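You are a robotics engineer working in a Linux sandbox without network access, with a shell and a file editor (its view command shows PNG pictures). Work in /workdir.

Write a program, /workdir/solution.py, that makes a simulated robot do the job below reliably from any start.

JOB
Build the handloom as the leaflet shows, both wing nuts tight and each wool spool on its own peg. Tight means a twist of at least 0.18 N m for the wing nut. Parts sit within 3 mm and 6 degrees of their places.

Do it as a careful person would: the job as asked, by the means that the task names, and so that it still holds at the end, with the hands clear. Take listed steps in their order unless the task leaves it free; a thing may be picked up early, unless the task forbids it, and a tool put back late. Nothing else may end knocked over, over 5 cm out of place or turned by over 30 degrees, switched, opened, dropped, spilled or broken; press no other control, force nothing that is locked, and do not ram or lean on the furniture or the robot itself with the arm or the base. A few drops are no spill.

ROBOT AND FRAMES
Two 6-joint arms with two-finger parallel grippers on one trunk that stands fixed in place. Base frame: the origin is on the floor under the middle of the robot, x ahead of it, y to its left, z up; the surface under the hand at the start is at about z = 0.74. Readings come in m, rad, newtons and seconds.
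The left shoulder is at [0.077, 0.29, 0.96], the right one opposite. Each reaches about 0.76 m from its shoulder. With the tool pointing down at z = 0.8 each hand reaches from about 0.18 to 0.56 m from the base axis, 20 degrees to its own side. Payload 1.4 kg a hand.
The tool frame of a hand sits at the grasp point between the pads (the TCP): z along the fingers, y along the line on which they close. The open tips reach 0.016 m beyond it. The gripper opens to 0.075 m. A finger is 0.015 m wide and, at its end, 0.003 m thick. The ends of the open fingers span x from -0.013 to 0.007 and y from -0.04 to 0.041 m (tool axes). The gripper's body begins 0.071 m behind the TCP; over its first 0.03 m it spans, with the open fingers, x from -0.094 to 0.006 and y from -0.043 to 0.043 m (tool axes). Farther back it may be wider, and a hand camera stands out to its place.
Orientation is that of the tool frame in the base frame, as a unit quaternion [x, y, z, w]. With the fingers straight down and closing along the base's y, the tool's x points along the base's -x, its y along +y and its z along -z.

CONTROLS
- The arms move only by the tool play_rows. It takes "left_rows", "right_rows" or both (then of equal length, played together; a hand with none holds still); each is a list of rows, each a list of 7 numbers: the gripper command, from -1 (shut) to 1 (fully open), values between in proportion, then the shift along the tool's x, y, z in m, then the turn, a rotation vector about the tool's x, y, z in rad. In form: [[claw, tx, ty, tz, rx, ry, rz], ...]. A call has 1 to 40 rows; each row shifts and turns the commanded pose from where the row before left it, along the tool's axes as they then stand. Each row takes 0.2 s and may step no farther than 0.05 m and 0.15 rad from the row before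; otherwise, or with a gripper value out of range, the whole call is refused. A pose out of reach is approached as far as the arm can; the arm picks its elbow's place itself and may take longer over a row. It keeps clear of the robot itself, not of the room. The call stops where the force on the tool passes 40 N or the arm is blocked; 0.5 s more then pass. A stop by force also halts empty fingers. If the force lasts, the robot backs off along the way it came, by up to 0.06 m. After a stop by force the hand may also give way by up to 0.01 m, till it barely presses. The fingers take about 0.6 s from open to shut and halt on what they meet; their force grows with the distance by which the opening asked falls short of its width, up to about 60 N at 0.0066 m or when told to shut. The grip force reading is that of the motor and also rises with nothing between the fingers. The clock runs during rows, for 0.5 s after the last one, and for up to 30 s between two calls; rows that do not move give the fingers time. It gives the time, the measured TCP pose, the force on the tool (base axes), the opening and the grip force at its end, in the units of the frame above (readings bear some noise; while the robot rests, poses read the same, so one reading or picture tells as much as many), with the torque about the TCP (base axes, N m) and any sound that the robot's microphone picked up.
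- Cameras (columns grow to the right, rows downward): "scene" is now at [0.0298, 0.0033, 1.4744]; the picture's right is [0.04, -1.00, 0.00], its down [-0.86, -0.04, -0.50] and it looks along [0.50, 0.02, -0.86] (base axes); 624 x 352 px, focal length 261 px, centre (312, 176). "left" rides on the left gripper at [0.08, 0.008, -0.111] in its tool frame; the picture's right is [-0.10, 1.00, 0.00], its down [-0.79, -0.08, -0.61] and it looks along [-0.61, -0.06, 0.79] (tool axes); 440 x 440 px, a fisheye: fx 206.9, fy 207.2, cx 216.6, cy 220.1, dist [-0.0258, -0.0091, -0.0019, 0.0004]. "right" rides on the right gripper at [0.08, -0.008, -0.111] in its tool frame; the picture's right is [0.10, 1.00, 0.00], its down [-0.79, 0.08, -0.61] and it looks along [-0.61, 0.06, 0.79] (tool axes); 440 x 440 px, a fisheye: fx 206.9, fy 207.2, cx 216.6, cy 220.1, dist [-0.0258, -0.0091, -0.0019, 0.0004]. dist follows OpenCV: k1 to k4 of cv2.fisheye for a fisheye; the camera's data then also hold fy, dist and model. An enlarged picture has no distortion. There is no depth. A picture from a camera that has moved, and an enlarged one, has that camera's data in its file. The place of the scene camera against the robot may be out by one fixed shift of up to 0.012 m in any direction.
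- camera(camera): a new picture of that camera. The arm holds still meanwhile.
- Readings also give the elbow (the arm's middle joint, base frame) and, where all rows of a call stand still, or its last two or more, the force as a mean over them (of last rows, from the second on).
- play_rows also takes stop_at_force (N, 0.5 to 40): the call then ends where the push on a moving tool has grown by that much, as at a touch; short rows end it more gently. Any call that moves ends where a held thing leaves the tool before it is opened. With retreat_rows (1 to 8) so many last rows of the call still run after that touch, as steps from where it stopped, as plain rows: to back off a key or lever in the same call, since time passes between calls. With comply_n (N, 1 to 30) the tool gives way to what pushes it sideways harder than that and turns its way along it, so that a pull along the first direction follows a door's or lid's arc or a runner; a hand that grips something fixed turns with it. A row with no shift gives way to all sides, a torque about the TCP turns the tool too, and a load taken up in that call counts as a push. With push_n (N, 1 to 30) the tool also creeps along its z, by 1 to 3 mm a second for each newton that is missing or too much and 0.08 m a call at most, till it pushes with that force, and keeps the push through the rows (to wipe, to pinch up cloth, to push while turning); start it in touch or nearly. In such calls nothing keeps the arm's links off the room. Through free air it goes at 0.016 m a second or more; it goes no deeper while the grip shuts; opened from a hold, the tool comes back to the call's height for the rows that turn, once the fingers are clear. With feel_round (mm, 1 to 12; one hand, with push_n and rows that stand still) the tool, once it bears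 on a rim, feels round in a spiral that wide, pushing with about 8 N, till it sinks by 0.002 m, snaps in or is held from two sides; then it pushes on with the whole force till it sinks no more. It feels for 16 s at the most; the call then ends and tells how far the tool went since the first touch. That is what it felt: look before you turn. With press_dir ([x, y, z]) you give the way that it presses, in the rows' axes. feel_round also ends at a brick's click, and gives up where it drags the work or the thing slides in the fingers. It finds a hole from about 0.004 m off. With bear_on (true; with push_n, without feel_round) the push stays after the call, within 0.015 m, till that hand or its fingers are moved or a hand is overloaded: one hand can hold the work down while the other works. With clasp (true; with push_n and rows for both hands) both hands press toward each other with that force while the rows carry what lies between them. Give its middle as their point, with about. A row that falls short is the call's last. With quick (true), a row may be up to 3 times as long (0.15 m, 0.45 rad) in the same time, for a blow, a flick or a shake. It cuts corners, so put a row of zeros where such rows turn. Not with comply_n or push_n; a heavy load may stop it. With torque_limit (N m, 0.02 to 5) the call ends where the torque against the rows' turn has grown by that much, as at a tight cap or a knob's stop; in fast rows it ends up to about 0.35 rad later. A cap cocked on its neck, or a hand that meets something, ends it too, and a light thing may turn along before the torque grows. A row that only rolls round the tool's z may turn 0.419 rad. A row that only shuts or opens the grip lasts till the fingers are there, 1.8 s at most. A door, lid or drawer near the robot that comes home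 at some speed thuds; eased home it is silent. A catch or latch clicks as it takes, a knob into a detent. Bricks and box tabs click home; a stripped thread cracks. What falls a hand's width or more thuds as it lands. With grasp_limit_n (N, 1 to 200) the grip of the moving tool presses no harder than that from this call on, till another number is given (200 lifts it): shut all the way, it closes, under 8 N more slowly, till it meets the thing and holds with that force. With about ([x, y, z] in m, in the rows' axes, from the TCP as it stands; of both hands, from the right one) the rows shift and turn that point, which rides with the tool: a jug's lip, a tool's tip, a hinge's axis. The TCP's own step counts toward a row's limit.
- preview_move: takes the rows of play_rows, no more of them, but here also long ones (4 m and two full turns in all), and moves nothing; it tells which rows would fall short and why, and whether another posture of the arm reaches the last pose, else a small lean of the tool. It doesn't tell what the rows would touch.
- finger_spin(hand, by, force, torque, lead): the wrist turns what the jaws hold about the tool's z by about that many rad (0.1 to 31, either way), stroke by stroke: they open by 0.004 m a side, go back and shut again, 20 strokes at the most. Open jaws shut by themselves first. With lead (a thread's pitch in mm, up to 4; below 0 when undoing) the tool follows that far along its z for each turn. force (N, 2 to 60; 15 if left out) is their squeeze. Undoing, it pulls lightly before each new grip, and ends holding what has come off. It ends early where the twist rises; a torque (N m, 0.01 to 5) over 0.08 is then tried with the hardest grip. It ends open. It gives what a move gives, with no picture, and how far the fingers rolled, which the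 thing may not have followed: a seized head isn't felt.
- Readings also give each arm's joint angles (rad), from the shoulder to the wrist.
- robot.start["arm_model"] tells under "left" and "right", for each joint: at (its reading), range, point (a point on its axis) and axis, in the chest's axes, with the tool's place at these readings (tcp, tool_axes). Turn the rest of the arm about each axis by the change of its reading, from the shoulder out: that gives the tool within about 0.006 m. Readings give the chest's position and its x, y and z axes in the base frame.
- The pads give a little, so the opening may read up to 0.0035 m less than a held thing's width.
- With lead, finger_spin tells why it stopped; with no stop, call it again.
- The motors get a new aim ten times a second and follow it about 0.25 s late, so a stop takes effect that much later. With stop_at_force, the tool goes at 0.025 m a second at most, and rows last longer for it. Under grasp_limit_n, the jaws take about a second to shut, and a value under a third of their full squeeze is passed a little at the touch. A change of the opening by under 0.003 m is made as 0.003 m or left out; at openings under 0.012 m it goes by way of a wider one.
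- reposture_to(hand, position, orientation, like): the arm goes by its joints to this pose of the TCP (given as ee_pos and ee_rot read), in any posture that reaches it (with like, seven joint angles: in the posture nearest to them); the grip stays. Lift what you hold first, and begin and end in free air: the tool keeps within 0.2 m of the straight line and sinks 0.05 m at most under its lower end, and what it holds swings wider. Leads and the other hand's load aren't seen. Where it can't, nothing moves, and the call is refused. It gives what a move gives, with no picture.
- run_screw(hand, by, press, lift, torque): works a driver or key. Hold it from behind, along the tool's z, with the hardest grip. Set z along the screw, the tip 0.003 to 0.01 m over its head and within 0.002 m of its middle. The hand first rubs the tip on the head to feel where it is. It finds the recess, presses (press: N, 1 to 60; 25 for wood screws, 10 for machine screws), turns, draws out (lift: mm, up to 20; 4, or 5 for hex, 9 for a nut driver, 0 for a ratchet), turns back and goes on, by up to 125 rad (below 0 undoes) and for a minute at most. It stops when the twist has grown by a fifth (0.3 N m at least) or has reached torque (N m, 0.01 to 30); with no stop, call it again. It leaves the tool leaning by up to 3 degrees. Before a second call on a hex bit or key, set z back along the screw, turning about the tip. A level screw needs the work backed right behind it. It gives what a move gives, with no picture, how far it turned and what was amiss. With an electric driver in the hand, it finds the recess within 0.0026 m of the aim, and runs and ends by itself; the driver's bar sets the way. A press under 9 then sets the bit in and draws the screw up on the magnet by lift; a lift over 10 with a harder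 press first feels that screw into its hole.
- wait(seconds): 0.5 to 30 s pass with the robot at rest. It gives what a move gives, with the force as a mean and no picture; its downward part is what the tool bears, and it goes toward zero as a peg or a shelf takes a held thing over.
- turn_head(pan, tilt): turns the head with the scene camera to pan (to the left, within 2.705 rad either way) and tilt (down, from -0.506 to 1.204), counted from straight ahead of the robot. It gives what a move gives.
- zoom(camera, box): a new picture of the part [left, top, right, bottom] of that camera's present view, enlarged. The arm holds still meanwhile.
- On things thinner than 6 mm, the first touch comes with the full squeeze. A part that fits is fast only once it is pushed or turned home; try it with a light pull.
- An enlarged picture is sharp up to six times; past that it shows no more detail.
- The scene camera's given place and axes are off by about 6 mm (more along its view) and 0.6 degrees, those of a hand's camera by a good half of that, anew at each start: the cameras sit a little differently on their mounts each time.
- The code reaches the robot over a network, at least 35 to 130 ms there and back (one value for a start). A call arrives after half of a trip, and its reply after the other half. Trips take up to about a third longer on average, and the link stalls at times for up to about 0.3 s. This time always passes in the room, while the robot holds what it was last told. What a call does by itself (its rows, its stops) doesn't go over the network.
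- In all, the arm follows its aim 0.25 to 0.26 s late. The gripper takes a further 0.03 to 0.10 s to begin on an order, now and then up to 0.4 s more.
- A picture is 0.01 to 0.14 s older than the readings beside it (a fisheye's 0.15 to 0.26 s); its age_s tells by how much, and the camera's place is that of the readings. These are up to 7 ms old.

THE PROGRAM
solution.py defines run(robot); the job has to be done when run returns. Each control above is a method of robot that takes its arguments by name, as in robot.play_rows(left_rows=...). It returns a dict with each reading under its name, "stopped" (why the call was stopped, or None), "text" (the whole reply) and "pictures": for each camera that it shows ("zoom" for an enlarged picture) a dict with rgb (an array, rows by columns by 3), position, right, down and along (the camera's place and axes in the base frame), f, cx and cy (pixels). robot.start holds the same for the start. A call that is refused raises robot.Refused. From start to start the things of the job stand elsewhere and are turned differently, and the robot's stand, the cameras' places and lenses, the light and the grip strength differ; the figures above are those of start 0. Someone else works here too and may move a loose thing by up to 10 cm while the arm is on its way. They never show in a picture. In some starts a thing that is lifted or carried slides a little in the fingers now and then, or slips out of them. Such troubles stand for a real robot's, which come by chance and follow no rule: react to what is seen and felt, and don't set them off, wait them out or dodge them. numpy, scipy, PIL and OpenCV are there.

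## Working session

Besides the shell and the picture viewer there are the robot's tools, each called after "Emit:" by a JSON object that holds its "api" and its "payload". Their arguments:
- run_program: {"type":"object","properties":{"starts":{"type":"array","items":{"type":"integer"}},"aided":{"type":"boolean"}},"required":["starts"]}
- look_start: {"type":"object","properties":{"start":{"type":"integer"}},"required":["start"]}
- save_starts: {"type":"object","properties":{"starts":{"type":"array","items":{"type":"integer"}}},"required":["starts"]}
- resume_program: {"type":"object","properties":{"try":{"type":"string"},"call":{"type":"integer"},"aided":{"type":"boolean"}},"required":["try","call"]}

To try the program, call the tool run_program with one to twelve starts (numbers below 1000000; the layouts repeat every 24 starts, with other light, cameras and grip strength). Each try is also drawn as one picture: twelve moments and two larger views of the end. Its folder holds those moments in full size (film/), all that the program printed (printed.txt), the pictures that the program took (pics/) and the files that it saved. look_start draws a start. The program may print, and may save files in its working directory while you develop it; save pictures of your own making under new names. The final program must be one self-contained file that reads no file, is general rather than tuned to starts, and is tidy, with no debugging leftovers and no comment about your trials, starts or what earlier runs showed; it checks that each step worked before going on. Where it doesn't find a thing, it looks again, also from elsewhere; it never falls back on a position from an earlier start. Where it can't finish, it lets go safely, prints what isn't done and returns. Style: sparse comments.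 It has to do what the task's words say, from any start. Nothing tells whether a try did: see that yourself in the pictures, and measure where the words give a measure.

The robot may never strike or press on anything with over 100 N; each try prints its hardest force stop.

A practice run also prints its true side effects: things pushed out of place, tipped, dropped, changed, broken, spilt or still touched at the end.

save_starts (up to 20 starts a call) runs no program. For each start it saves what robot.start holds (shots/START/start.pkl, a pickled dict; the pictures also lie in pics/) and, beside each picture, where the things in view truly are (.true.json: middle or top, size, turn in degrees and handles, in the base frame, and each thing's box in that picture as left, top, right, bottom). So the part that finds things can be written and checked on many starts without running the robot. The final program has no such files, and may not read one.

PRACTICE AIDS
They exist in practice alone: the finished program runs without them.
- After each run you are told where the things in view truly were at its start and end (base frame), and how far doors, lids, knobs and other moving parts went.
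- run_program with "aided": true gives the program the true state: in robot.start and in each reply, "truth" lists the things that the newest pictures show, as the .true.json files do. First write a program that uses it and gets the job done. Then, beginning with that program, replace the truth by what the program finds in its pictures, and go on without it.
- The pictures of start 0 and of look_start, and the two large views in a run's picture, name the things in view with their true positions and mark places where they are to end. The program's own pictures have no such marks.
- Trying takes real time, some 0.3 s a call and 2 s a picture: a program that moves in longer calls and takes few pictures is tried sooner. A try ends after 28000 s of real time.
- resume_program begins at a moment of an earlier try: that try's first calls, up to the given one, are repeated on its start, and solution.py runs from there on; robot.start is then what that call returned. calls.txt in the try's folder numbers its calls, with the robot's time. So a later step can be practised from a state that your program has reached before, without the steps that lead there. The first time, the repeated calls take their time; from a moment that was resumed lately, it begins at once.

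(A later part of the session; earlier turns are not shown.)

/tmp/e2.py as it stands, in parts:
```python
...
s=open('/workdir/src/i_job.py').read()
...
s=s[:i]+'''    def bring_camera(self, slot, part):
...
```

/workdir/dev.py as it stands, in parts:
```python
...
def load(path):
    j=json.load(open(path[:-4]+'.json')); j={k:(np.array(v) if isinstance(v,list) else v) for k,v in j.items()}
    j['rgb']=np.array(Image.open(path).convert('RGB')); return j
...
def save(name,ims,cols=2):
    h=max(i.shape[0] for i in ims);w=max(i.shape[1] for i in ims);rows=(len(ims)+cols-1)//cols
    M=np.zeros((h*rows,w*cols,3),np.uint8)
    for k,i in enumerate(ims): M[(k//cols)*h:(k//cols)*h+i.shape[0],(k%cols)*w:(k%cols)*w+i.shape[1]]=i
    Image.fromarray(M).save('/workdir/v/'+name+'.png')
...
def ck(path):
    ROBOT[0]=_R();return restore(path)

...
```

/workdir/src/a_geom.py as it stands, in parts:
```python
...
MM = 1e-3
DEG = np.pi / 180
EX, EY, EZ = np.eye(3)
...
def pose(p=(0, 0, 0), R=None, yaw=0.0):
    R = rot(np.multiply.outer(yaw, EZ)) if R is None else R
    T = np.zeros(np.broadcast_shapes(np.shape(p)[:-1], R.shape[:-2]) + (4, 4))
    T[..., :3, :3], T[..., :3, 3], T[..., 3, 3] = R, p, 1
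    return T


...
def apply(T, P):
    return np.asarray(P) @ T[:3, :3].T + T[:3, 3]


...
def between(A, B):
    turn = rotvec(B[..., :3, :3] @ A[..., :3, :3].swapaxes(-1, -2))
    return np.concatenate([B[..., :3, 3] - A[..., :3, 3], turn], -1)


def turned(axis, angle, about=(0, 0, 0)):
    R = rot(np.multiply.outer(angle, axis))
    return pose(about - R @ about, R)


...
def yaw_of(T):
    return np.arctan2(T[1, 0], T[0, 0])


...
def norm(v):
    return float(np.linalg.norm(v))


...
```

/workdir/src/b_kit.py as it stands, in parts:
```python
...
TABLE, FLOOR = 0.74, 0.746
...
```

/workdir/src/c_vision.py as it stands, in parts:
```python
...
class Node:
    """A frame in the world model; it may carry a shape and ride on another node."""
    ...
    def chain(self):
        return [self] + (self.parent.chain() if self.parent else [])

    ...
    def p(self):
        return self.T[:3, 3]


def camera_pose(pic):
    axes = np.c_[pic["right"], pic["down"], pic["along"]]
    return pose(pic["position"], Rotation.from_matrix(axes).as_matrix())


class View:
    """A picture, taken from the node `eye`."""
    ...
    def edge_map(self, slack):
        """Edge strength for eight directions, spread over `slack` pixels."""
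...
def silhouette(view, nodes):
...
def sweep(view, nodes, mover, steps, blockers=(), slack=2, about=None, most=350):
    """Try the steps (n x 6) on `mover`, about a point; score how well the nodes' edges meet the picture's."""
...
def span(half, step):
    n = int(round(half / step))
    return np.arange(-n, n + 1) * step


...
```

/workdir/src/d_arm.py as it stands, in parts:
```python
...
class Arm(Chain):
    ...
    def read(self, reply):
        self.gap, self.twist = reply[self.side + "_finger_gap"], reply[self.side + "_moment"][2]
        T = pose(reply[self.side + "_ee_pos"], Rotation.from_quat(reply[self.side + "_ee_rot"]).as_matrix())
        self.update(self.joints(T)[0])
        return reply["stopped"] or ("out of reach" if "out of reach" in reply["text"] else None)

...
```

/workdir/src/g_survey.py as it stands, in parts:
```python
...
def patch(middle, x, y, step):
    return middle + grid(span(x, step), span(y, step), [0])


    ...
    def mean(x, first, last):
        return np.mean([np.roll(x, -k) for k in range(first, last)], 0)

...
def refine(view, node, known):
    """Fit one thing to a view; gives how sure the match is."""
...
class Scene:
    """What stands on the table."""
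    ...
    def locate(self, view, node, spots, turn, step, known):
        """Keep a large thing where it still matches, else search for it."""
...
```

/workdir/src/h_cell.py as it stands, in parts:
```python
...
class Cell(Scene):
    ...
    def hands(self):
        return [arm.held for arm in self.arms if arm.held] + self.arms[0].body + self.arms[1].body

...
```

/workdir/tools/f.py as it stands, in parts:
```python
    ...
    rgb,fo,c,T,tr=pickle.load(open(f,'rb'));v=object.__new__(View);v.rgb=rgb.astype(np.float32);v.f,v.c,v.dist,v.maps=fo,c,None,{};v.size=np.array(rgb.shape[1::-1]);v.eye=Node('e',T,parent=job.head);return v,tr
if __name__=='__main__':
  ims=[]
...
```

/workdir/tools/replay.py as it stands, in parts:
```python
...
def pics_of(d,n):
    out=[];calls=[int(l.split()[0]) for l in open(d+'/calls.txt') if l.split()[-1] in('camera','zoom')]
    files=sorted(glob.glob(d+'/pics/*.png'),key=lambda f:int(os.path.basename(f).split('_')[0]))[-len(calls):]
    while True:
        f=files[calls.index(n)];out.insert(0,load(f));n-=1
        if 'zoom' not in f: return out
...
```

```bash
cd /workdir; cat > /tmp/loc.py <<'EOF'
from dev import *
import os
def sview(f,job):
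    rgb,fo,c,T,tr=pickle.load(open(f,'rb'));v=object.__new__(View);v.rgb=rgb.astype(np.float32);v.f,v.c,v.dist,v.maps=fo,c,None,{};v.size=np.array(rgb.shape[1::-1]);v.eye=Node('e',T,parent=job.head);return v,tr
def picmap(d):
    calls=[l.split() for l in open(d+'/calls.txt')];calls=[int(c[0]) for c in calls if c[3] in('camera','zoom')]
    pics=sorted((p for p in os.listdir(d+'/pics') if p.endswith('png') and not p.startswith('000')),key=lambda p:int(p.split('_')[0]))
    assert len(calls)==len(pics),(len(calls),len(pics));return dict(zip(calls,pics))
def cases(runs):
    for d in runs:
        pm=picmap(d)
        for f in sorted(glob.glob(d+'/ck*.pkl'),key=lambda s:int(s.split('ck')[-1][:-4])):
            n=int(f.split('ck')[-1][:-4])
            if n in pm and 'zoom' in pm[n]:
                pic=load(d+'/pics/'+pm[n])
                if pic['position'][2]>1.3:
                    job=ck(f)
                    if os.path.exists(d+'/o/%04d_s.pkl'%n): yield d[-11:],n,'survey',job,sview(d+'/o/%04d_s.pkl'%n,job)[0]
                    else: yield d[-11:],n,'watch',job,View(pic,job.head)
def trial(job,v,kind,rng,locate):
    node=job.base;true=node.T;known=job.hands()+[job.tray]
    things=known+job.marks+job.parts
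    for _ in range(2): s0=refine(v,node,things)
    good=node.T
    about=apply(true,[0.04,rng.choice([-0.1,0.1]),0]);node.T=pose(np.r_[rng.normal(0,.003,2),0])@turned(EZ,rng.uniform(3,10)*DEG,about)@true
    spots=patch(apply(job.tray.T,[-0.075,0,FLOOR-TABLE]),.11,.11,.004) if kind=='survey' else patch(node.p,.04,.04,.004)
    t0=time.time()
    try: locate(job,v,node,spots,42,3,known)
    except Setback: pass
    e=norm(between(good,node.T)*[1,1,1,0,0,.15]);node.T=true
    return s0,e*1e3,time.time()-t0
if __name__=='__main__':
    Scene.note=lambda *a:None
    rng=np.random.default_rng(0);out=[]
    for name,n,kind,job,v in cases(sorted(glob.glob('/workdir/runs/043_start*'))[int(sys.argv[1])::2]):
        k=sum(bool(p.slot) for p in job.parts)
        if k<7: continue
        r=[trial(job,v,kind,rng,Scene.locate) for _ in range(2)];out+=r
        print(name,n,kind,k,'%.2f'%r[0][0],' '.join('%.1f'%x[1] for x in r),'%.1fs'%r[0][2],flush=True) if max(x[1] for x in r)>2.5 else 0
    out=np.array(out);print(len(out),'bad',(out[:,1]>2.5).sum(),'time %.2f'%out[:,2].mean())
EOF
(./py /tmp/loc.py 0 > /tmp/o1.txt 2>&1 &) ; ./py /tmp/loc.py 1 > /tmp/o2.txt 2>&1; sleep 15; cat /tmp/o1.txt /tmp/o2.txt
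```

```text
043_start49 624 watch 7 0.60 9.4 3.4 0.9s
043_start49 825 watch 8 0.57 6.2 5.8 0.8s
043_start49 830 watch 8 0.60 5.5 4.8 1.1s
043_start49 941 watch 8 0.54 4.4 5.0 0.8s
043_start49 959 survey 7 0.39 10.2 10.2 1.7s
043_start49 966 watch 7 0.46 6.1 18.7 0.6s
043_start63 549 watch 7 0.70 0.8 5.4 0.8s
043_start65 480 watch 7 0.84 2.6 2.6 0.9s
043_start54 740 watch 8 0.87 0.4 9.3 0.8s
043_start62 734 watch 8 0.66 2.6 2.7 0.8s
043_start62 739 watch 8 0.70 2.9 2.8 0.9s
043_start62 849 watch 8 0.74 2.9 2.9 0.9s
98 bad 7 time 0.91
```

```bash
cd /workdir; sleep 20; cat /tmp/o1.txt; cat > /tmp/loc2.py <<'EOF'
exec(open('/tmp/loc.py').read().split("if __name__")[0])
def search2(view,node,stances,spots,cover,slack,family,most):
    rest = copy.copy(view)
    rest.maps = {slack: view.edge_map(slack) * (1 - cv2.dilate(cover, np.ones((3, 3))))}
    cells = np.unique(np.floor(spots[:, :2] / 0.16), axis=0, return_inverse=True)[1].ravel()
    found = []
    for group in (spots[cells == k] for k in np.unique(cells)):
        steps = group - group.mean(0)
        for stance in stances:
            node.T = pose(group.mean(0)) @ stance
            score = sweep(rest, family, node, np.c_[steps, 0 * steps], family, slack=slack, most=most)
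            found.append((score.max(), pose(group[score.argmax()]) @ stance))
    return sorted(found, key=lambda f: -f[0])[:8]
def make(fine,twice,fam=False):
    def locate(self, view, node, spots, turn, step, known):
        was, things = node.T, known + self.marks + self.parts
        family=[n for n in things if node in n.chain()]
        found = [(refine(view, node, things) + 0.1 if node.p.any() else 0, node.T)]
        if found[0][0] < 0.77:
            cover=silhouette(view, known)
            c=search2(view, node, turned(EZ, span(turn, step) * DEG), spots, cover, 4,family if fam else [node],350 if fam else 110)
            if fine:
                c=c[:3]+search2(view,node,turned(EZ,yaw_of(c[0][1])+span(4,1)*DEG),patch(c[0][1][:3,3],.012,.012,.0015),cover,2,family,350)[:3]
            for _, node.T in c:
                if twice: refine(view,node,things)
                found.append((refine(view, node, things), node.T))
        sure, T = max(found, key=lambda f: f[0])
        node.T = T if sure > 0.3 and norm(between(was, T) * [1, 1, 1, 0, 0, 0.15]) > 4 * MM else was
    return locate
Scene.note=lambda *a:None
V={'old':make(0,0),'twice':make(0,1),'fine':make(1,0),'fam':make(0,0,1)};res={k:[] for k in V}
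for name,n,kind,job,v in cases(sorted(glob.glob('/workdir/runs/043_start*'))[int(sys.argv[1])::2]):
    k=sum(bool(p.slot) for p in job.parts)
    if k<7: continue
    things=job.hands()+job.marks+job.parts;was=job.base.T
    if refine(v,job.base,things)<0.75:
        make(1,1)(job,v,job.base,patch(was[:3,3],.02,.02,.004),12,3,job.hands()+[job.tray]);print(name,n,'reset %.2f'%refine(v,job.base,things),between(was,job.base.T)[[0,1,5]]*[1e3,1e3,57])
    for key,f in V.items():
        rng=np.random.default_rng(n);res[key]+=[trial(job,v,kind,rng,f) for _ in range(2)]
for key in V:
    out=np.array(res[key]);print(key,len(out),'bad',(out[:,1]>2.5).sum(),(out[:,1]>4).sum(),'time %.2f'%out[:,2].mean())
EOF
(./py /tmp/loc2.py 0 > /tmp/o1.txt 2>&1 &) ; timeout 540 ./py /tmp/loc2.py 1 > /tmp/o2.txt 2>&1; cat /tmp/o1.txt /tmp/o2.txt
```

```text
043_start49 624 watch 7 0.60 9.4 3.4 0.9s
043_start49 825 watch 8 0.57 6.2 5.8 0.8s
043_start49 830 watch 8 0.60 5.5 4.8 1.1s
043_start49 941 watch 8 0.54 4.4 5.0 0.8s
043_start49 959 survey 7 0.39 10.2 10.2 1.7s
043_start49 966 watch 7 0.46 6.1 18.7 0.6s
043_start63 549 watch 7 0.70 0.8 5.4 0.8s
043_start65 480 watch 7 0.84 2.6 2.6 0.9s
116 bad 15 time 0.92
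```

```bash
sleep 100; cat /tmp/o1.txt /tmp/o2.txt; ps aux | grep loc2 | head -3
```

```text
agent    15996  0.0  0.0   4320  2676 ?        S    14:22   0:00 grep loc2
```

```bash
cd /workdir; python3 -c "
from PIL import Image
im=Image.open('runs/043_start49/o/0830.jpg');print(im.size);im.crop((im.width-936,0,im.width,530)).resize((1400,793)).save('/tmp/m.png')"; grep "locate" runs/043_start49/log.txt | awk '{printf "%s %s %s/%s %s %s %s| ",$1,substr($3,1,1),$4,$5,$6,$7,$8}' | cut -c1-3000; sleep 60; cat /tmp/o1.txt
```

```text
(2916, 660)
10 t 0.00/0.55 [506.86 -80.64] -0.0| 10 b 0.00/0.58 [436. -82.19] -0.7| 10 l 0.00/0.66 [ 730.16 -117.75]| 19 b 0.73/0.73 [-0.39 0.1 ]| 22 b 0.66/0.66 [ 1.85 -0.24]| 33 b 0.67/0.67 [ 0.46 -0.48]| 36 b 0.69/0.69 [ 0.37 -0.02]| 39 b 0.69/0.69 [-0.16 -0.43] -0.1| 147 b 0.81/0.81 [ 0.94 -0.21]| 151 b 0.71/0.71 [-1.38 0.06] 0.1| 155 b 0.72/0.72 [0.22 0.2 ]| 159 b 0.72/0.72 [-0.05 0.46] 0.1| 182 b 0.73/0.73 [0.29 0.41] 0.1| 189 b 0.69/0.69 [ 1.01 -0.06]| 194 b 0.78/0.78 [ 1.11 -0.37]| 199 b 0.81/0.81 [ 1.1 -0.24]| 204 b 0.81/0.81 [ 1.52 -0.27]| 209 b 0.78/0.78 [ 1.31 -0.16]| 214 b 0.80/0.80 [0.89 0.06] 0.1| 219 b 0.81/0.81 [0.46 0.04] 0.1| 224 b 0.70/0.70 [-0.12 -0.03] 0.2| 229 b 0.78/0.78 [ 0.53 -0.23]| 234 b 0.70/0.70 [-0.11 -0.09] 0.2| 239 b 0.75/0.75 [ 0.04 -0.08]| 244 b 0.76/0.76 [ 0.2 -0.2]| 249 b 0.79/0.79 [-0.38 -0.17] 0.0| 255 b 0.73/0.73 [ 1.41 -0.58]| 363 t 0.75/0.75 [-0.5 -0.46] 0.1| 363 b 0.75/0.75 [ 0.22 -0.24]| 499 b 0.68/0.68 [0.49 0.83] 0.1| 503 b 0.69/0.69 [ 0.74 -0.| 507 b 0.69/0.69 [1.39 0.17] 0.0| 510 b 0.70/0.70 [1.35 0.27] -0.1| 515 b 0.70/0.70 [ 2.04 -0.02]| 520 b 0.81/0.81 [0.2 1.16] -0.1| 525 b 0.77/0.77 [-0.02 0.61] -0.1| 530 b 0.83/0.83 [-0.22 0.21] 0.1| 535 b 0.84/0.84 [-0.36 0.3 ]| 540 b 0.83/0.83 [-0.49 0.49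] -0.0| 545 b 0.80/0.80 [-0.89 0.44] -0.1| 550 b 0.72/0.72 [-0.88 0.76] -0.1| 555 b 0.79/0.79 [-1.11 1.1 ]| 560 b 0.75/0.75 [-0.98 0.9 ]| 568 b 0.75/0.75 [0.24 0.56] -0.3| 583 b 0.75/0.75 [0.54 1.15] -0.5| 588 b 0.75/0.75 [0.12 0.07] 0.0| 593 b 0.75/0.75 [ 0.31 -0.14]| 598 b 0.78/0.78 [ 0.11 -0.17]| 603 b 0.77/0.77 [ 0.03 -0.35]| 608 b 0.76/0.76 [ 0.1 -0.4]| 613 b 0.75/0.75 [ 0.19 -0.41]| 618 b 0.77/0.77 [ 0.05 -0.5| 624 b 0.70/0.70 [-0.2 -0.5] 0.3| 825 b 0.68/0.68 [-0.33 -2.89] -1.0| 830 b 0.68/0.68 [-0.41 0.48] -0.0| 941 b 0.59/0.59 [-1.77 0.67] -0.3| 946 b 0.52/0.52 [-2. 0.45] -0.2| 950 b 0.52/0.52 [-1.82 0.5 ]| 959 t 0.80/0.80 [ 0. -0.07]| 959 b 0.47/0.47 [-1.07 0.24] 0.4| 963 b 0.58/0.58 [-1.79 0.82] -1.0| 966 b 0.57/0.57 [-1.99 0.76] -1.0| 975 t 0.80/0.80 [ 0.14 -0.72]| 975 b 0.51/0.60 [-6.45 3.51] -4.3| 1043 t 0.96/0.96 [0.23 0.15] -0.1| 1043 b 0.91/0.91 [-0.14 0.02] 0.2| 1048 b 0.95/0.95 [-0.62 0.05] 0.0| 1057 t 0.98/0.98 [0.06 0.04] -0.0| 1057 b 0.96/0.96 [0.12 0.02] 0.1| 1061 b 0.97/0.97 [-0.06 0.03] -0.0| 1358 b 0.93/0.93 [1.1 0.39] -0.1| 1368 b 0.91/0.91 [0.42 0.14] -0.0| 1373 b 0.91/0.91 [ 0.34 -0.1| 
043_start49 624 reset 0.60 [-0.22 -0.09  0.14]
043_start49 825 reset 0.69 [ 2.94 -3.73  0.35]
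043_start49 830 reset 0.60 [-0.92  0.36  0.01]
043_start49 941 reset 0.58 [-6.71  2.17 -3.44]
043_start49 959 reset 0.57 [-8.7   3.23 -3.87]
043_start49 966 reset 0.60 [-9.26  3.34 -4.28]
043_start61 742 reset 0.73 [2.7  1.02 0.56]
043_start61 776 reset 0.72 [2.68 0.93 0.67]
043_start61 920 reset 0.69 [-0.13 -0.09  0.07]
043_start63 549 reset 0.70 [-0.17 -1.58 -0.71]
043_start63 1312 reset 0.72 [ 1.    0.68 -0.02]
043_start67 792 reset 0.68 [ 0.63  0.06 -0.11]
old 116 bad 9 7 time 0.91
twice 116 bad 7 4 time 1.45
fine 116 bad 5 0 time 0.92
fam 116 bad 7 3 time 1.75
```

View /tmp/m.png

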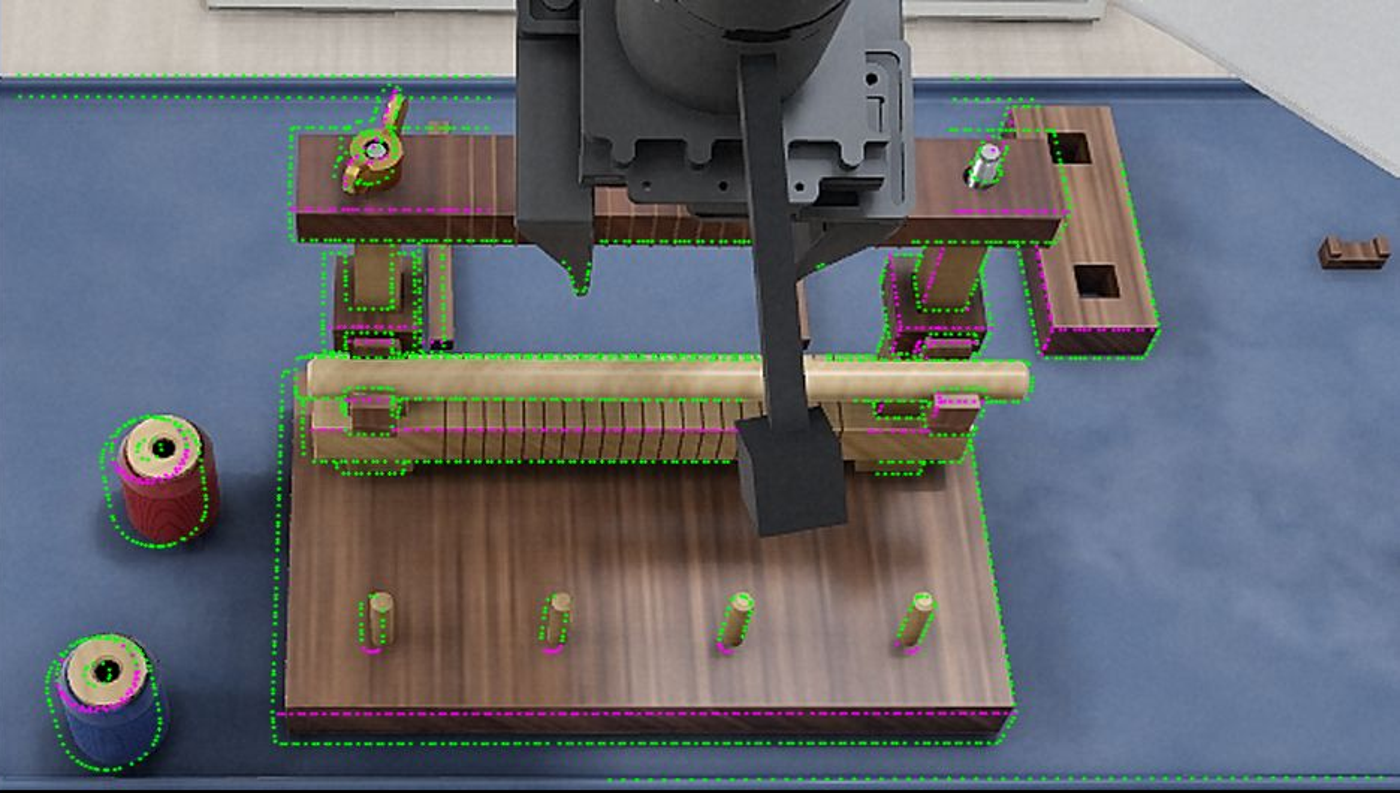

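```bash
cd /workdir && ls && wc -l src/* && cat src/g_survey.py
```

```text
L
__pycache__
crop.py
dev.py
dimfit.py
hook.py
kin.py
mk.sh
mont.py
mos
mosaic.py
old
pics
py
runs
shots
solution.py
src
start0
tab.py
tools
v
x
   187 src/a_geom.py
    85 src/b_kit.py
   285 src/c_vision.py
   260 src/d_arm.py
   150 src/e_plan.py
   147 src/f_parts.py
   252 src/g_survey.py
   227 src/h_cell.py
   326 src/i_job.py
   233 src/j_job.py
  2152 total


# ---------------------------------------------------------------- finding things

SURE, CERTAIN = 0.63, 0.8
LEVELS = TABLE + np.array([0, 6, 13.7, 26.4, 29.5, 31.7, 35.4]) * MM


def patch(middle, x, y, step):
    return middle + grid(span(x, step), span(y, step), [0])


def end_signs(view, rod, y, blockers):
    """For each of some places along a rod, which run outward, how plainly the view shows it ending there."""
    def mean(x, first, last):
        return np.mean([np.roll(x, -k) for k in range(first, last)], 0)

    eye = apply(inv(rod.T), view.eye.p)
    away, past = np.hypot(eye[0], eye[2]), (y - eye[1]) * np.sign(y[-1])
    P = apply(rod.T, np.outer(y, EY) + 6 * MM / away * (eye * [1, 0, 1] @ rot(np.outer([-0.5, 0, 0.5], EY)))[:, None])
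    uv = view.project(P)
    seen = view.inside(uv[1], 1) & (abs(past) < 1.5 * away)
    for node in blockers:
        there = apply(inv(node.T), view.eye.p)
        if node is not rod and node.shape.distance(there[None]) > node.shape.grow:
            seen &= ~node.shape.hides(there, apply(inv(node.T), P[1]), node.shape.grow)
    shade, body = np.log(view.sample(uv) + 10).mean(0), seen & (abs(y) < 0.12)
    if body.sum() < 20:
        return 0 * y
    off = shade - np.median(shade[body], axis=0)
    like = np.exp(-off.var(1) / 0.0075 - (off.mean(1) / 0.4) ** 4)
    step = np.tanh(2 * np.linalg.norm(np.roll(shade, -2, 0) - np.roll(shade, 2, 0), axis=1))
    in_view = (mean(seen, -4, 7) == 1) & (past > -0.1 * away)
    return step * mean(like * seen, -24, -2) * mean((1 - like) * seen, 2, 14) * in_view


def align_ends(views, rod, before, blockers):
    """A rod looks alike all along: put it where an end shows, or else as far along as it was before."""
    rod.local = rod.local @ pose((inv(rod.local) @ before)[1, 3] * EY)
    shifts = span(0.22, 0.5 * MM)
    signs = sum(end_signs(view, rod, end * (rod.shape.half[1] + shifts), blockers)[::end]
                for view in views for end in (-1, 1))
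    signs = gaussian_filter1d(signs, 1.5) - np.minimum(10 * abs(shifts), 0.25)
    signs *= abs(shifts) < (0.03 if rod.parent else 0.11)
    Scene.note(None, "   ends %.2f" % signs.max(), shifts[signs.argmax()])
    if signs.max() > 0.35:
        rod.local = rod.local @ pose(shifts[signs.argmax()] * EY)


def refine(view, node, known):
    """Fit one thing to a view; gives how sure the match is."""
    family, before = [node] + [n for n in known if node in n.chain()[1:]], node.local
    fit([view], family, {node: spread(4, 0.01, 0.01, 6)}, known, (5, 4, 2, 1.5))
    if node.name == "rod":
        align_ends([view], node, before, known)
    return agreement(family)


def search(view, node, stances, spots, cover, slack=2, wood=None):
    """Try a thing in each stance at each spot, ignoring the pixels that `cover` marks; gives the best poses, scored."""
    rest = copy.copy(view)
    rest.maps = {slack: view.edge_map(slack) * (1 - cv2.dilate(cover, np.ones((3, 3))))}
    cells = np.unique(np.floor(spots[:, :2] / 0.16), axis=0, return_inverse=True)[1].ravel()
    found = []
    for group in (spots[cells == k] for k in np.unique(cells)):
        steps = group - group.mean(0)
        for stance in stances:
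            node.T = pose(group.mean(0)) @ stance
            score = sweep(rest, [node], node, np.c_[steps, 0 * steps], slack=slack, most=110)
            if wood is not None:
                inner = 0.8 * node.shape.skin[::len(node.shape.skin) // 40] + 0.2 * node.shape.middle
                uv, J = view.slope(apply(node.T, inner))
                share = view.sample(uv + np.einsum("nij,kj->kni", J, steps), wood).mean((1, 2))
                score *= np.minimum(0.3 + share, 1)
            found.append((score.max(), pose(group[score.argmax()]) @ stance))
    return sorted(found, key=lambda f: -f[0])[:8]


def bed_down(part, sight, ground):
    """Lower a long part along a line of sight, and tip it, till it rests on the things under it."""
    inner = part.shape.skin - np.clip(part.shape.skin - part.shape.middle, -3 * MM, 3 * MM)
    P, heights = apply(part.T, part.shape.skin), TABLE + np.arange(0, 45, 0.5) * MM
    columns = (apply(part.T, inner)[:, None] * [1, 1, 0] + np.outer(heights, EZ)).reshape(-1, 3)
    filled = np.any([n.shape.distance(apply(inv(n.T), columns)) < 0 for n in ground], 0).reshape(len(P), -1)
    axis, slopes = part.T[:3, part.shape.half.argmax()], span(0.4, 0.003)
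    depths = np.where(filled, heights + 0.25 * MM, TABLE).max(1) - P[:, 2]
    lifts = (depths - np.outer(slopes, (P - P.mean(0)) @ axis)).max(1)
    tipped = turned(np.cross(axis, EZ), slopes[lifts.argmin()], P.mean(0))
    part.T = pose(sight / sight[2] * lifts.min()) @ tipped @ part.T


class Scene:
    """What stands on the table."""

    def __init__(self):
        self.tray, self.base, self.leaflet = (Node(n, np.eye(4), SHAPES[n]) for n in ("tray", "base", "leaflet"))
        self.racks, self.floor = (Node(n, np.eye(4), SHAPES[n], self.tray) for n in ("racks", "floor"))
        self.table, self.marks = Node("table", np.eye(4), TABLETOP), [self.tray, self.racks, self.base]
        self.parts, self.ghosts, self.slots = [], [], leaflet_steps()
        self.white, self.surveys = np.ones(3), 0

    def loose(self):
        return [part for part in self.parts if part.parent is None]

    def nearest_seat(self, part, slot):
        return slot.seats[np.linalg.norm(between(self.base.T @ slot.seats, part.T[None])[:, 3:], axis=1).argmin()]

    def offset(self, part, seat, keys):
        """How far the part's key points are from where they would be in a seat: sideways and upward."""
        d = apply(part.T, keys) - apply(self.base.T @ seat, keys)
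        return np.linalg.norm(d[:, :2], axis=1).max(), d[:, 2].max()

    def seat(self, part, slot):
        part.T = self.base.T @ self.nearest_seat(part, slot)
        part.ride(self.base)
        part.slot, slot.part = slot, part

    def lose(self, part):
        self.parts.remove(part)
        if part.slot:
            part.slot.part = None

    def rule_out(self, part):
        """Note that a close look did not bear out a loose part's pose."""
        self.ghosts.append((part.kind, part.middle(), part.T[2, 2]))
        self.lose(part)

    def locate(self, view, node, spots, turn, step, known):
        """Keep a large thing where it still matches, else search for it."""
        was, things = node.T, known + self.marks + self.parts
        found = [(refine(view, node, things) + 0.1 if node.p.any() else 0, node.T)]
        if found[0][0] < 0.77:
            for _, node.T in search(view, node, turned(EZ, span(turn, step) * DEG), spots, silhouette(view, known), 4):
                found.append((refine(view, node, things), node.T))
        sure, T = max(found, key=lambda f: f[0])
        self.note("   locate", node.name, "%.2f %.2f" % (found[0][0], sure), between(was, T)[:2], "%.1f" % (between(was, T)[5] / DEG))
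        node.T = T if sure > 0.3 and norm(between(was, T) * [1, 1, 1, 0, 0, 0.15]) > 4 * MM else was
        if sure < 0.3:
            raise Setback("the %s is not to be seen" % node.name)

    def settle(self, view, part, known):
        """Slide a part along the line of sight onto the lowest surface where it has room; a long one may lean."""
        T, P = part.T, apply(part.T, part.shape.skin)
        middle, bottom = P.mean(0), part.corners()[:, 2].min()
        sole = ((0.7 * P + 0.3 * middle) * [1, 1, 0] + (bottom + 2.5 * MM) * EZ)[P[:, 2] < P[:, 2].min() + 1.5 * MM]
        sight = middle - view.eye.p
        ground = [self.floor, self.racks, self.base] + [n for n in self.loose() if "beam" in n.name]
        if part.shape.radius > 0.09 and abs(T[2, part.shape.half.argmax()]) < 0.5:
            for _ in range(4):
                bed_down(part, sight, ground + [self.tray] + [n for n in self.loose() if n.name == "rod"])
                refine(view, part, known)
            return
        for level in LEVELS:
            shift = sight * (level - bottom) / sight[2]
            part.T = pose(shift) @ T
            if all(n.shape.distance(apply(inv(n.T), sole + shift)).min() > 0 for n in ground):
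                break

    def guesses(self, view, part, known):
        """Batches of scored poses to try: in the racks, then in each stance on the table and on the low things."""
        yield [(0.6, self.tray.T @ pose(np.array(place) * MM, yaw=yaw * DEG)) for *place, yaw in part.kind.racks]
        rgb = cv2.blur(view.rgb, (3, 3)) / self.white
        warm = np.clip(((rgb[..., 0] - rgb[..., 2]) / (rgb.sum(2) + 0.1) - 0.02) / 0.04, 0, 1).astype(np.float32)
        cover = silhouette(view, known)
        wood = None if part.kind.name == "spool" else warm * (1 - cover)
        level = apply(self.tray.T, patch([0.1, 0, FLOOR - TABLE], 0.315, 0.63, 0.003))
        uv = view.project(level + 0.02 * EZ)
        level = level[view.inside(uv) & (wood is None or view.sample(uv, cv2.blur(wood, (41, 41)))[:, 0] > 0.05)]
        above = np.vstack([apply(self.base.T, patch([0, 0, 0.0257], 0.075, 0.135, 0.003)),
                           apply(self.tray.T, patch([0.08, -0.04, 0.0317], 0.075, 0.18, 0.003))])
        flat = self.marks + [n for n in self.loose() if "beam" in n.name]
        explained = silhouette(view, [n for n in known if n not in flat])
        for node, P, _, _ in outline(view, flat, known, 1):
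            for uv in np.rint(view.project(apply(node.T, P))).astype(int).tolist():
                cv2.circle(explained, uv, 2, 1, -1)
        for stance in part.kind.stances:
            if self.surveys > 1 or stance.upright:
                yield search(view, part, stance.headings, level, cover, wood=wood)
                yield search(view, part, stance.headings, above[view.inside(view.project(above))], explained)

    def find(self, view, kind, hands):
        """Look for one more part of a kind."""
        part, known = Part(kind, np.eye(4)), hands + self.marks + self.parts + [self.leaflet]
        best, where = 0.0, None
        for lying, batch in enumerate(self.guesses(view, part, known)):
            for score, part.T in batch:
                if score > 0.3 and refine(view, part, known) > 0.3:
                    if lying:
                        self.settle(view, part, known)
                    sure = (3 * refine(view, part, known) + score) / 4
                    sure -= 0.1 * sum(k is kind and norm(p - part.middle()) < 6 * MM and abs(up - part.T[2, 2]) < 0.3
                                      for k, p, up in self.ghosts)
                    core = apply(part.T, 0.7 * part.shape.skin + 0.3 * part.shape.middle)
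                    overlaps = [(n.shape.distance(apply(inv(n.T), core)) < 0).mean() for n in self.parts]
                    if sure > best and max(overlaps, default=0) < 0.1:
                        best, where = sure, part.T
            if best > (SURE if self.surveys < 2 or not lying else CERTAIN):
                break
        self.note("   find", kind.name, "%.2f" % best, where if where is None else (apply(where, part.shape.middle) * 1e3).round().tolist() + [round(tilt_of(where) / DEG)])
        if best > SURE:
            part.T = where
            self.parts.append(part)
        return best > SURE

    def find_missing(self, view, hands):
        for kind in KINDS.values():
            while sum(part.kind is kind for part in self.parts) < kind.count and self.find(view, kind, hands):
                if kind.name == "spool":
                    self.parts[-1].colour = self.colour(view, self.parts[-1])
        spools = [part for part in self.parts if part.kind.name == "spool"]
        if spools:
            apart = [[norm(spool.colour - wool) for wool in WOOL.values()] for spool in spools]
            for i, k in zip(*linear_sum_assignment(apart)):
                spools[i].name = list(WOOL)[k] + " spool"

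    def colour(self, view, spool):
        P = spool.shape.skin[abs(spool.shape.skin[:, 2] - 0.025) < 0.012]
        eye = apply(inv(spool.T), view.eye.p)
        P = apply(spool.T, P[P[:, :2] @ eye[:2] > 0.011 * norm(eye[:2])])
        rgb = np.median(view.sample(view.project(P)), axis=0) / self.white
        return rgb / rgb.sum()

    def update(self, view, hands):
        """Bring the model up to date from a view of the whole table."""
        first, self.surveys = not self.leaflet.p.any(), self.surveys + 1
        if not first:
            things = self.marks + [part for part in self.parts if part not in hands]
            fit([view], things, {view.eye.parent: spread(5, 8, 0.5, 0.3)}, things + hands, (6, 4, 2, 1.5))
        self.locate(view, self.tray, patch([0.46, -0.03, TABLE], 0.16, 0.2, 0.004), 6, 1, hands)
        middle = apply(self.tray.T, [-0.075, 0, FLOOR - TABLE])
        self.locate(view, self.base, patch(middle, 0.11, 0.11, 0.004), 42, 3, hands + [self.tray])
        if first:
            flat = spread(9, 0.01, 0.01, 1)
            free = {view.eye.parent: spread(0.1, 8, 0.6, 0.01), self.tray: flat, self.base: flat}
            fit([view], self.marks, free, self.marks)
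            behind = apply(self.tray.T, [0.22, 0, 0])
            self.locate(view, self.leaflet, patch(behind, 0.08, 0.1, 0.004), 20, 2, self.marks)
            beside = apply(self.tray.T, grid(span(0.15, 0.01), [-0.42, 0.42], [0]))
            self.white = np.median(view.sample(view.project(beside)), axis=0)
        for part in [part for part in self.parts if part.parent in (None, self.base)]:
            was = part.T
            refine(view, part, hands + self.marks + self.parts)
            amiss = part.points > 15 and part.match < 0.5
            self.note("   check", part.name, "%.2f %d" % (part.match, part.points), part.p - was[:3, 3])
            shift = norm(between(was, part.T) * [1, 1, 1, 0, 0, part.shape.radius * (not part.slot)])
            if part.slot or shift < 4 * MM:
                part.T = was
            if part.slot:
                part.doubted = part.doubted or amiss or shift > 6 * MM
            elif amiss:
                self.lose(part)
        self.find_missing(view, hands)
```

```bash
cd /workdir && cat src/h_cell.py
```

```text
# ---------------------------------------------------------------- the workplace, as the robot sees it

class Cell(Scene):
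    def __init__(self, robot):
        super().__init__()
        self.robot, self.head, self.overview = robot, None, None
        self.stale, self.handled = True, False
        self.rng = np.random.default_rng(0)
        self.arms = [Arm(robot, side) for side in ("left", "right")]
        self.stand = Node("stand", np.eye(4), STAND)
        self.room = [self.stand, self.table, self.floor, self.leaflet]

    def other(self, arm):
        return self.arms[arm is self.arms[0]]

    def obstacles(self, *but):
        return [n for n in self.room + self.marks + self.parts if n not in but]

    def hands(self):
        return [arm.held for arm in self.arms if arm.held] + self.arms[0].body + self.arms[1].body

    def blockers(self):
        return self.marks + self.parts + self.arms[0].body + self.arms[1].body

    def enlarged(self, frame):
        return View(self.robot.zoom(camera="scene", box=frame)["pictures"]["zoom"], self.head)

    def survey(self):
        """With both arms out of the way, go over the table with the head's camera."""
        for arm in self.arms:
            self.park(arm)
        picture = self.robot.camera(camera="scene")["pictures"]["scene"]
        self.head = self.head or Node("head", camera_pose(picture))
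        self.overview = View(picture, self.head)
        tiles = [self.enlarged([left, top, left + 208, top + 117]) for left in (0, 208, 416) for top in (70, 187)]
        view = overhead([self.overview] + tiles, np.array([0.13, -0.78]), np.array([0.9, 0.72]))
        self.update(view, self.hands() + [self.stand])
        self.stale = self.handled = False
        return view  # dev

    def watch(self, part):
        """A view of the loom and a part from the head, in which the base is followed if it has been shoved."""
        P = apply(self.base.T, box(-75, 75, -135, 135, 0, 200) * MM)
        uv = self.overview.project(np.vstack([P, part.corners()]) if part else P)
        frame = np.clip([uv.min(0) - 6, uv.max(0) + 6], 0, self.overview.size)
        view = self.enlarged(frame.astype(int).ravel().tolist())
        with contextlib.suppress(Setback):  # the arm may hide it
            self.locate(view, self.base, patch(self.base.p, 0.04, 0.04, 0.004), 42, 3, self.hands() + [self.tray])
        return view

    def calibrate(self, arm):
        """Find how the camera sits on the hand, from its view of the fingers."""
        basis = np.diag(spread(2.5, 2.5, 0.4, 0.4))
        for gap in (0.06, 0.016):
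            arm.jaws(gap, rows=4)
            views = arm.pictures(np.vstack([apply(n.T, n.shape.corners[:16]) for n in arm.tips]))
            if gap > 0.05:
                steps = grid(span(7, 0.7), span(7, 0.7), span(9, 3), [0], [0], [0]) @ freedom(arm.eye.T, arm.eye, 1).T
                arm.eye.T = moved(arm.eye.T, steps[sweep(views[0], arm.tips, arm.eye, steps, arm.body[:4], 1).argmax()])
            cov = fit(views, arm.tips, {arm.eye: basis}, arm.body[:4], (4, 3, 2, 1.5))[arm.eye]
            basis = np.linalg.cholesky(4 * cov)

    def aim_hand(self, arm, view, things, doubt):
        """Turn the hand's pose about its camera till the things are near where the view shows them."""
        blur = (norm(doubt[3:]) + norm(doubt[:3]) / 0.25) / DEG
        for wide in (min(2 * blur, 9) * (blur > 1), 9):
            tries = grid([0], [0], [0], span(wide, 0.4), span(wide, 0.4), span(0.7 * wide, 1.5))
            steps = tries @ freedom(arm.eye.T, arm.eye, 1).T
            best = steps[sweep(view, things, arm.tool, steps, self.blockers(), 2, arm.eye.p).argmax()]
            arm.tool.T = turned(best[3:], 1, arm.eye.p) @ arm.tool.T
            fit([view], things, {arm.tool: doubt}, self.blockers(), (5, 3), {n: MM for n in things})
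            if agreement(things) > 0.5:
                break
            arm.update(arm.q)

    def look(self, arm, foci=(), target=None, leeway=None, wary=False):
        """Fix the hand's pose against the things in view, along with that of the loose parts, a target and a held part.

        The head's camera helps with a long part off the table, and when wary of a shoved base.
        """
        views, part = arm.pictures(*foci), arm.held or target
        rod = part and part.kind.name == "rod"
        long = rod or (part and part.parent and part.shape.radius > 0.11)
        if long or wary:
            views.append(self.watch(part if long else None))
        things = [n for n in self.marks + self.parts if n is not arm.held]
        loom = [n for n in things if self.base in n.chain()]
        before, anchor = {n: n.local for n in self.marks + self.parts + [self.head]}, arm.anchor
        arm.forget()
        free = {part: part.leeway() for part in self.loose()}
        free.update({arm.tool: arm.doubt(arm.q), self.head: spread(1.5, 1.5, 0.15, 0.15),
                     self.base: spread(2.5, 0.05, 0.05, 1.5) if wary else spread(0.5, 0.05, 0.05, 0.3)})
        if leeway is not None:
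            free[target] = leeway
        self.aim_hand(arm, views[0], things, free[arm.tool])
        trust = {n: 0.5 * MM for n in things if n not in free}
        for thorough in (False, True):
            if arm.held:
                free[arm.held] = self.regrip(arm, views, thorough)
            if target:
                self.pick_out(target, views, thorough)
            cov = fit(views, self.marks + self.parts, free, self.blockers(), (4, 3, 2, 1.5), trust)
            if not (part and part.points > 25 and part.match < 0.7):
                break
        if rod:
            align_ends(views, part, before[part], self.blockers())
            arm.anchor = arm.held and part.local
        again = not wary and self.base.points > 40 and agreement(loom) < 0.6
        fair = agreement(things) > 0.4 and not again
        self.note("   loom %.2f" % agreement(loom), "again" * bool(again))
        for node in before:
            if not fair or (node in free and node.match < (0.45 if node in (part, self.base) else 0.7)):
                node.local = before[node]
        if fair:
            arm.learn(arm.q, arm.tool.T, cov[arm.tool])
        arm.update(arm.q)
        amiss = part and part.points > 25 and part.match < (0.45 if part.parent else 0.62)
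        if amiss or not fair:
            arm.anchor = anchor
        if again:
            return self.look(arm, foci, target, leeway, True)
        if not fair:
            raise Setback("the %s camera does not show what it should" % arm.side)
        if self.base.points > 60 and self.base.match < 0.3:
            raise Setback("the base is not where it was")
        for other in self.loose():
            if other.points > 40 and other.match < 0.3 and norm(other.p - arm.tool.p) < 0.25 and other.alarms < 2:
                self.stale, other.alarms = True, other.alarms + 1
        if arm.held:
            arm.held.doubted = amiss
        elif amiss:
            if not target.slot:
                self.rule_out(target)
                self.search_round(arm, views, target.p)
            raise Missing("the %s is not where it was" % target.name)
        return views

    def pick_out(self, part, views, thorough):
        """Find a nut's heading on its stud; if need be, a part that hangs above its seat or lies a little off."""
        blockers = self.blockers()
        if part.slot and part.kind.name == "nut":
            tries = grid([0], [0], span(1 + 8 * thorough, 1), [0], [0], [0])
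            hunt(views, part, part.T @ yaws(30)[:15], np.eye(4), tries, blockers)
        elif part.slot and thorough:
            poses = raised(part.T, np.arange(0, part.slot.top, 0.01))
            hunt(views, part, poses, np.eye(4), grid([0], [0], span(5, 1), [0], [0], [0]), blockers)
        elif thorough:
            poses = turned(EZ, span(12, 4) * DEG, part.p) @ part.T
            hunt(views, part, poses, np.eye(4), grid(span(24, 1.2), span(24, 1.2), [0], [0], [0], [0]), blockers, 0.002)

    def regrip(self, arm, views, thorough):
        """Find whether the held part has slid or swung between the pads; gives its remaining freedom."""
        part, pads = arm.held, arm.tool.T @ pose(PAD)
        part.local = arm.anchor
        reach = np.linalg.norm(part.corners() - pads[:3, 3], axis=1).max()
        slide, swing = (12, 40) if thorough else (3, 10 * (reach > 0.2))
        poses = turned(pads[:3, 1], span(swing, 10) * DEG, pads[:3, 3]) @ part.T
        tries = grid(span(slide, 1), [0], span(slide, 1), [0], span(6, min(0.05 / reach, 1.4)), [0])
        hunt(views, part, poses, pads, tries, self.blockers(), 0.4 / np.clip(part.points, 5, 100))
        arm.anchor = part.local
        return freedom(pads, part, [0.8, 0.5, 0.8, 0.7, 1.5, 0.7])

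    def withdraw(self, arm, gap=None):
        path = way_out(arm, arm.q, self.obstacles(arm.held), gap)
        if len(path) > 1:
            arm.follow(path[1:])

    def travel(self, arm, T, gap=None):
        """Take the tool to T by a free way, slowly where things are near, and with a new gap if one is given."""
        self.park(self.other(arm))
        self.withdraw(arm, gap)
        if gap:
            arm.jaws(gap)
        obstacles = self.obstacles(arm.held) + self.other(arm).body
        way_in = way_out(arm, arm.postures(T[None])[0], obstacles)[::-1]
        way = route(arm, way_in[0], obstacles)
        Q = np.array([arm.q] + [q for a, b in zip(way, way[1:]) for q in arm.steps(a, b, 0.03)])
        near = clearance(arm, Q, obstacles) < 0.024
        path = [q for a, b, slow in zip(Q, Q[1:], near[:-1] | near[1:]) for q in np.linspace(a, b, 2 + 2 * slow)[1:]]
        arm.lag, arm.parked = (arm.lag + np.outer([-1, 1], FRICTION)) / 2, False
        arm.follow(path + way_in[1:])

    def park(self, arm):
        if not arm.parked:
            self.travel(arm, arm.tool_at(arm.joints(arm.home)[0]))
            arm.go_home()

    def tour(self, arm):
        """Learn the arm's errors from a few places high over the tray."""
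        self.calibrate(arm)
        for x, y, z, yaw, lean in ((0.30, 0.3, 1.03, -10, 5), (0.40, 0.12, 1.06, -50, 25), (0.36, 0.30, 1.01, -70, 20)):
            T = pose((x, self.base.p[1] + y * arm.out, z)) @ grip((0, 0, 0), yaw * arm.out, lean)
            if arm.solve(T)[1] > 0:
                self.travel(arm, T)
                self.look(arm, wary=True)
        arm.toured = True

    def lookouts(self, arm, target, distance, *see_through):
        """Free tool poses from which the hand's camera has a clear view of a point, the squarest and steepest first."""
        R = np.array([grip((0, 0, 0), *turn) for turn in sorted(grid(span(150, 15), np.arange(-10, 66, 15)), key=norm)])
        sight = R[:, :3, :3] @ [-0.3, 0, 0.95]
        T = pose(target - distance * sight - R[:, :3, :3] @ arm.eye.local[:3, 3], R[:, :3, :3])
        Q, room = arm.solve(T)
        keep = np.flatnonzero(room > 0.15)
        if len(keep):
            keep = keep[clearance(arm, Q[keep], self.obstacles()) > 0.02]
        for node in self.obstacles(*see_through):
            here = apply(inv(node.T), target)
            if node.shape.distance(here[None]) > 0:
                keep = keep[~node.shape.hides(here, apply(inv(node.T), target - distance * sight[keep]))]
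        return T[keep]

    def search_round(self, arm, views, spot):
        view = overhead([v for v in views if v.eye is arm.eye], spot[:2] - 0.16, spot[:2] + 0.16)
        self.find_missing(view, arm.body[:4])

    def scout(self, wanted):
        """Go over the table with the hands' cameras till wanted() finds something."""
        for x, y in itertools.product((0.22, 0.05, -0.12), (-0.3, 0.3, -0.1, 0.1)):
            spot, arm = apply(self.tray.T, [x, y, 0.04]), self.arms[y < 0]
            for T in self.lookouts(arm, spot, 0.28)[:1]:
                self.travel(arm, T)
                self.search_round(arm, self.look(arm, [patch(spot, 0.12, 0.12, 0.12)]), spot)
            if wanted():
                return
```

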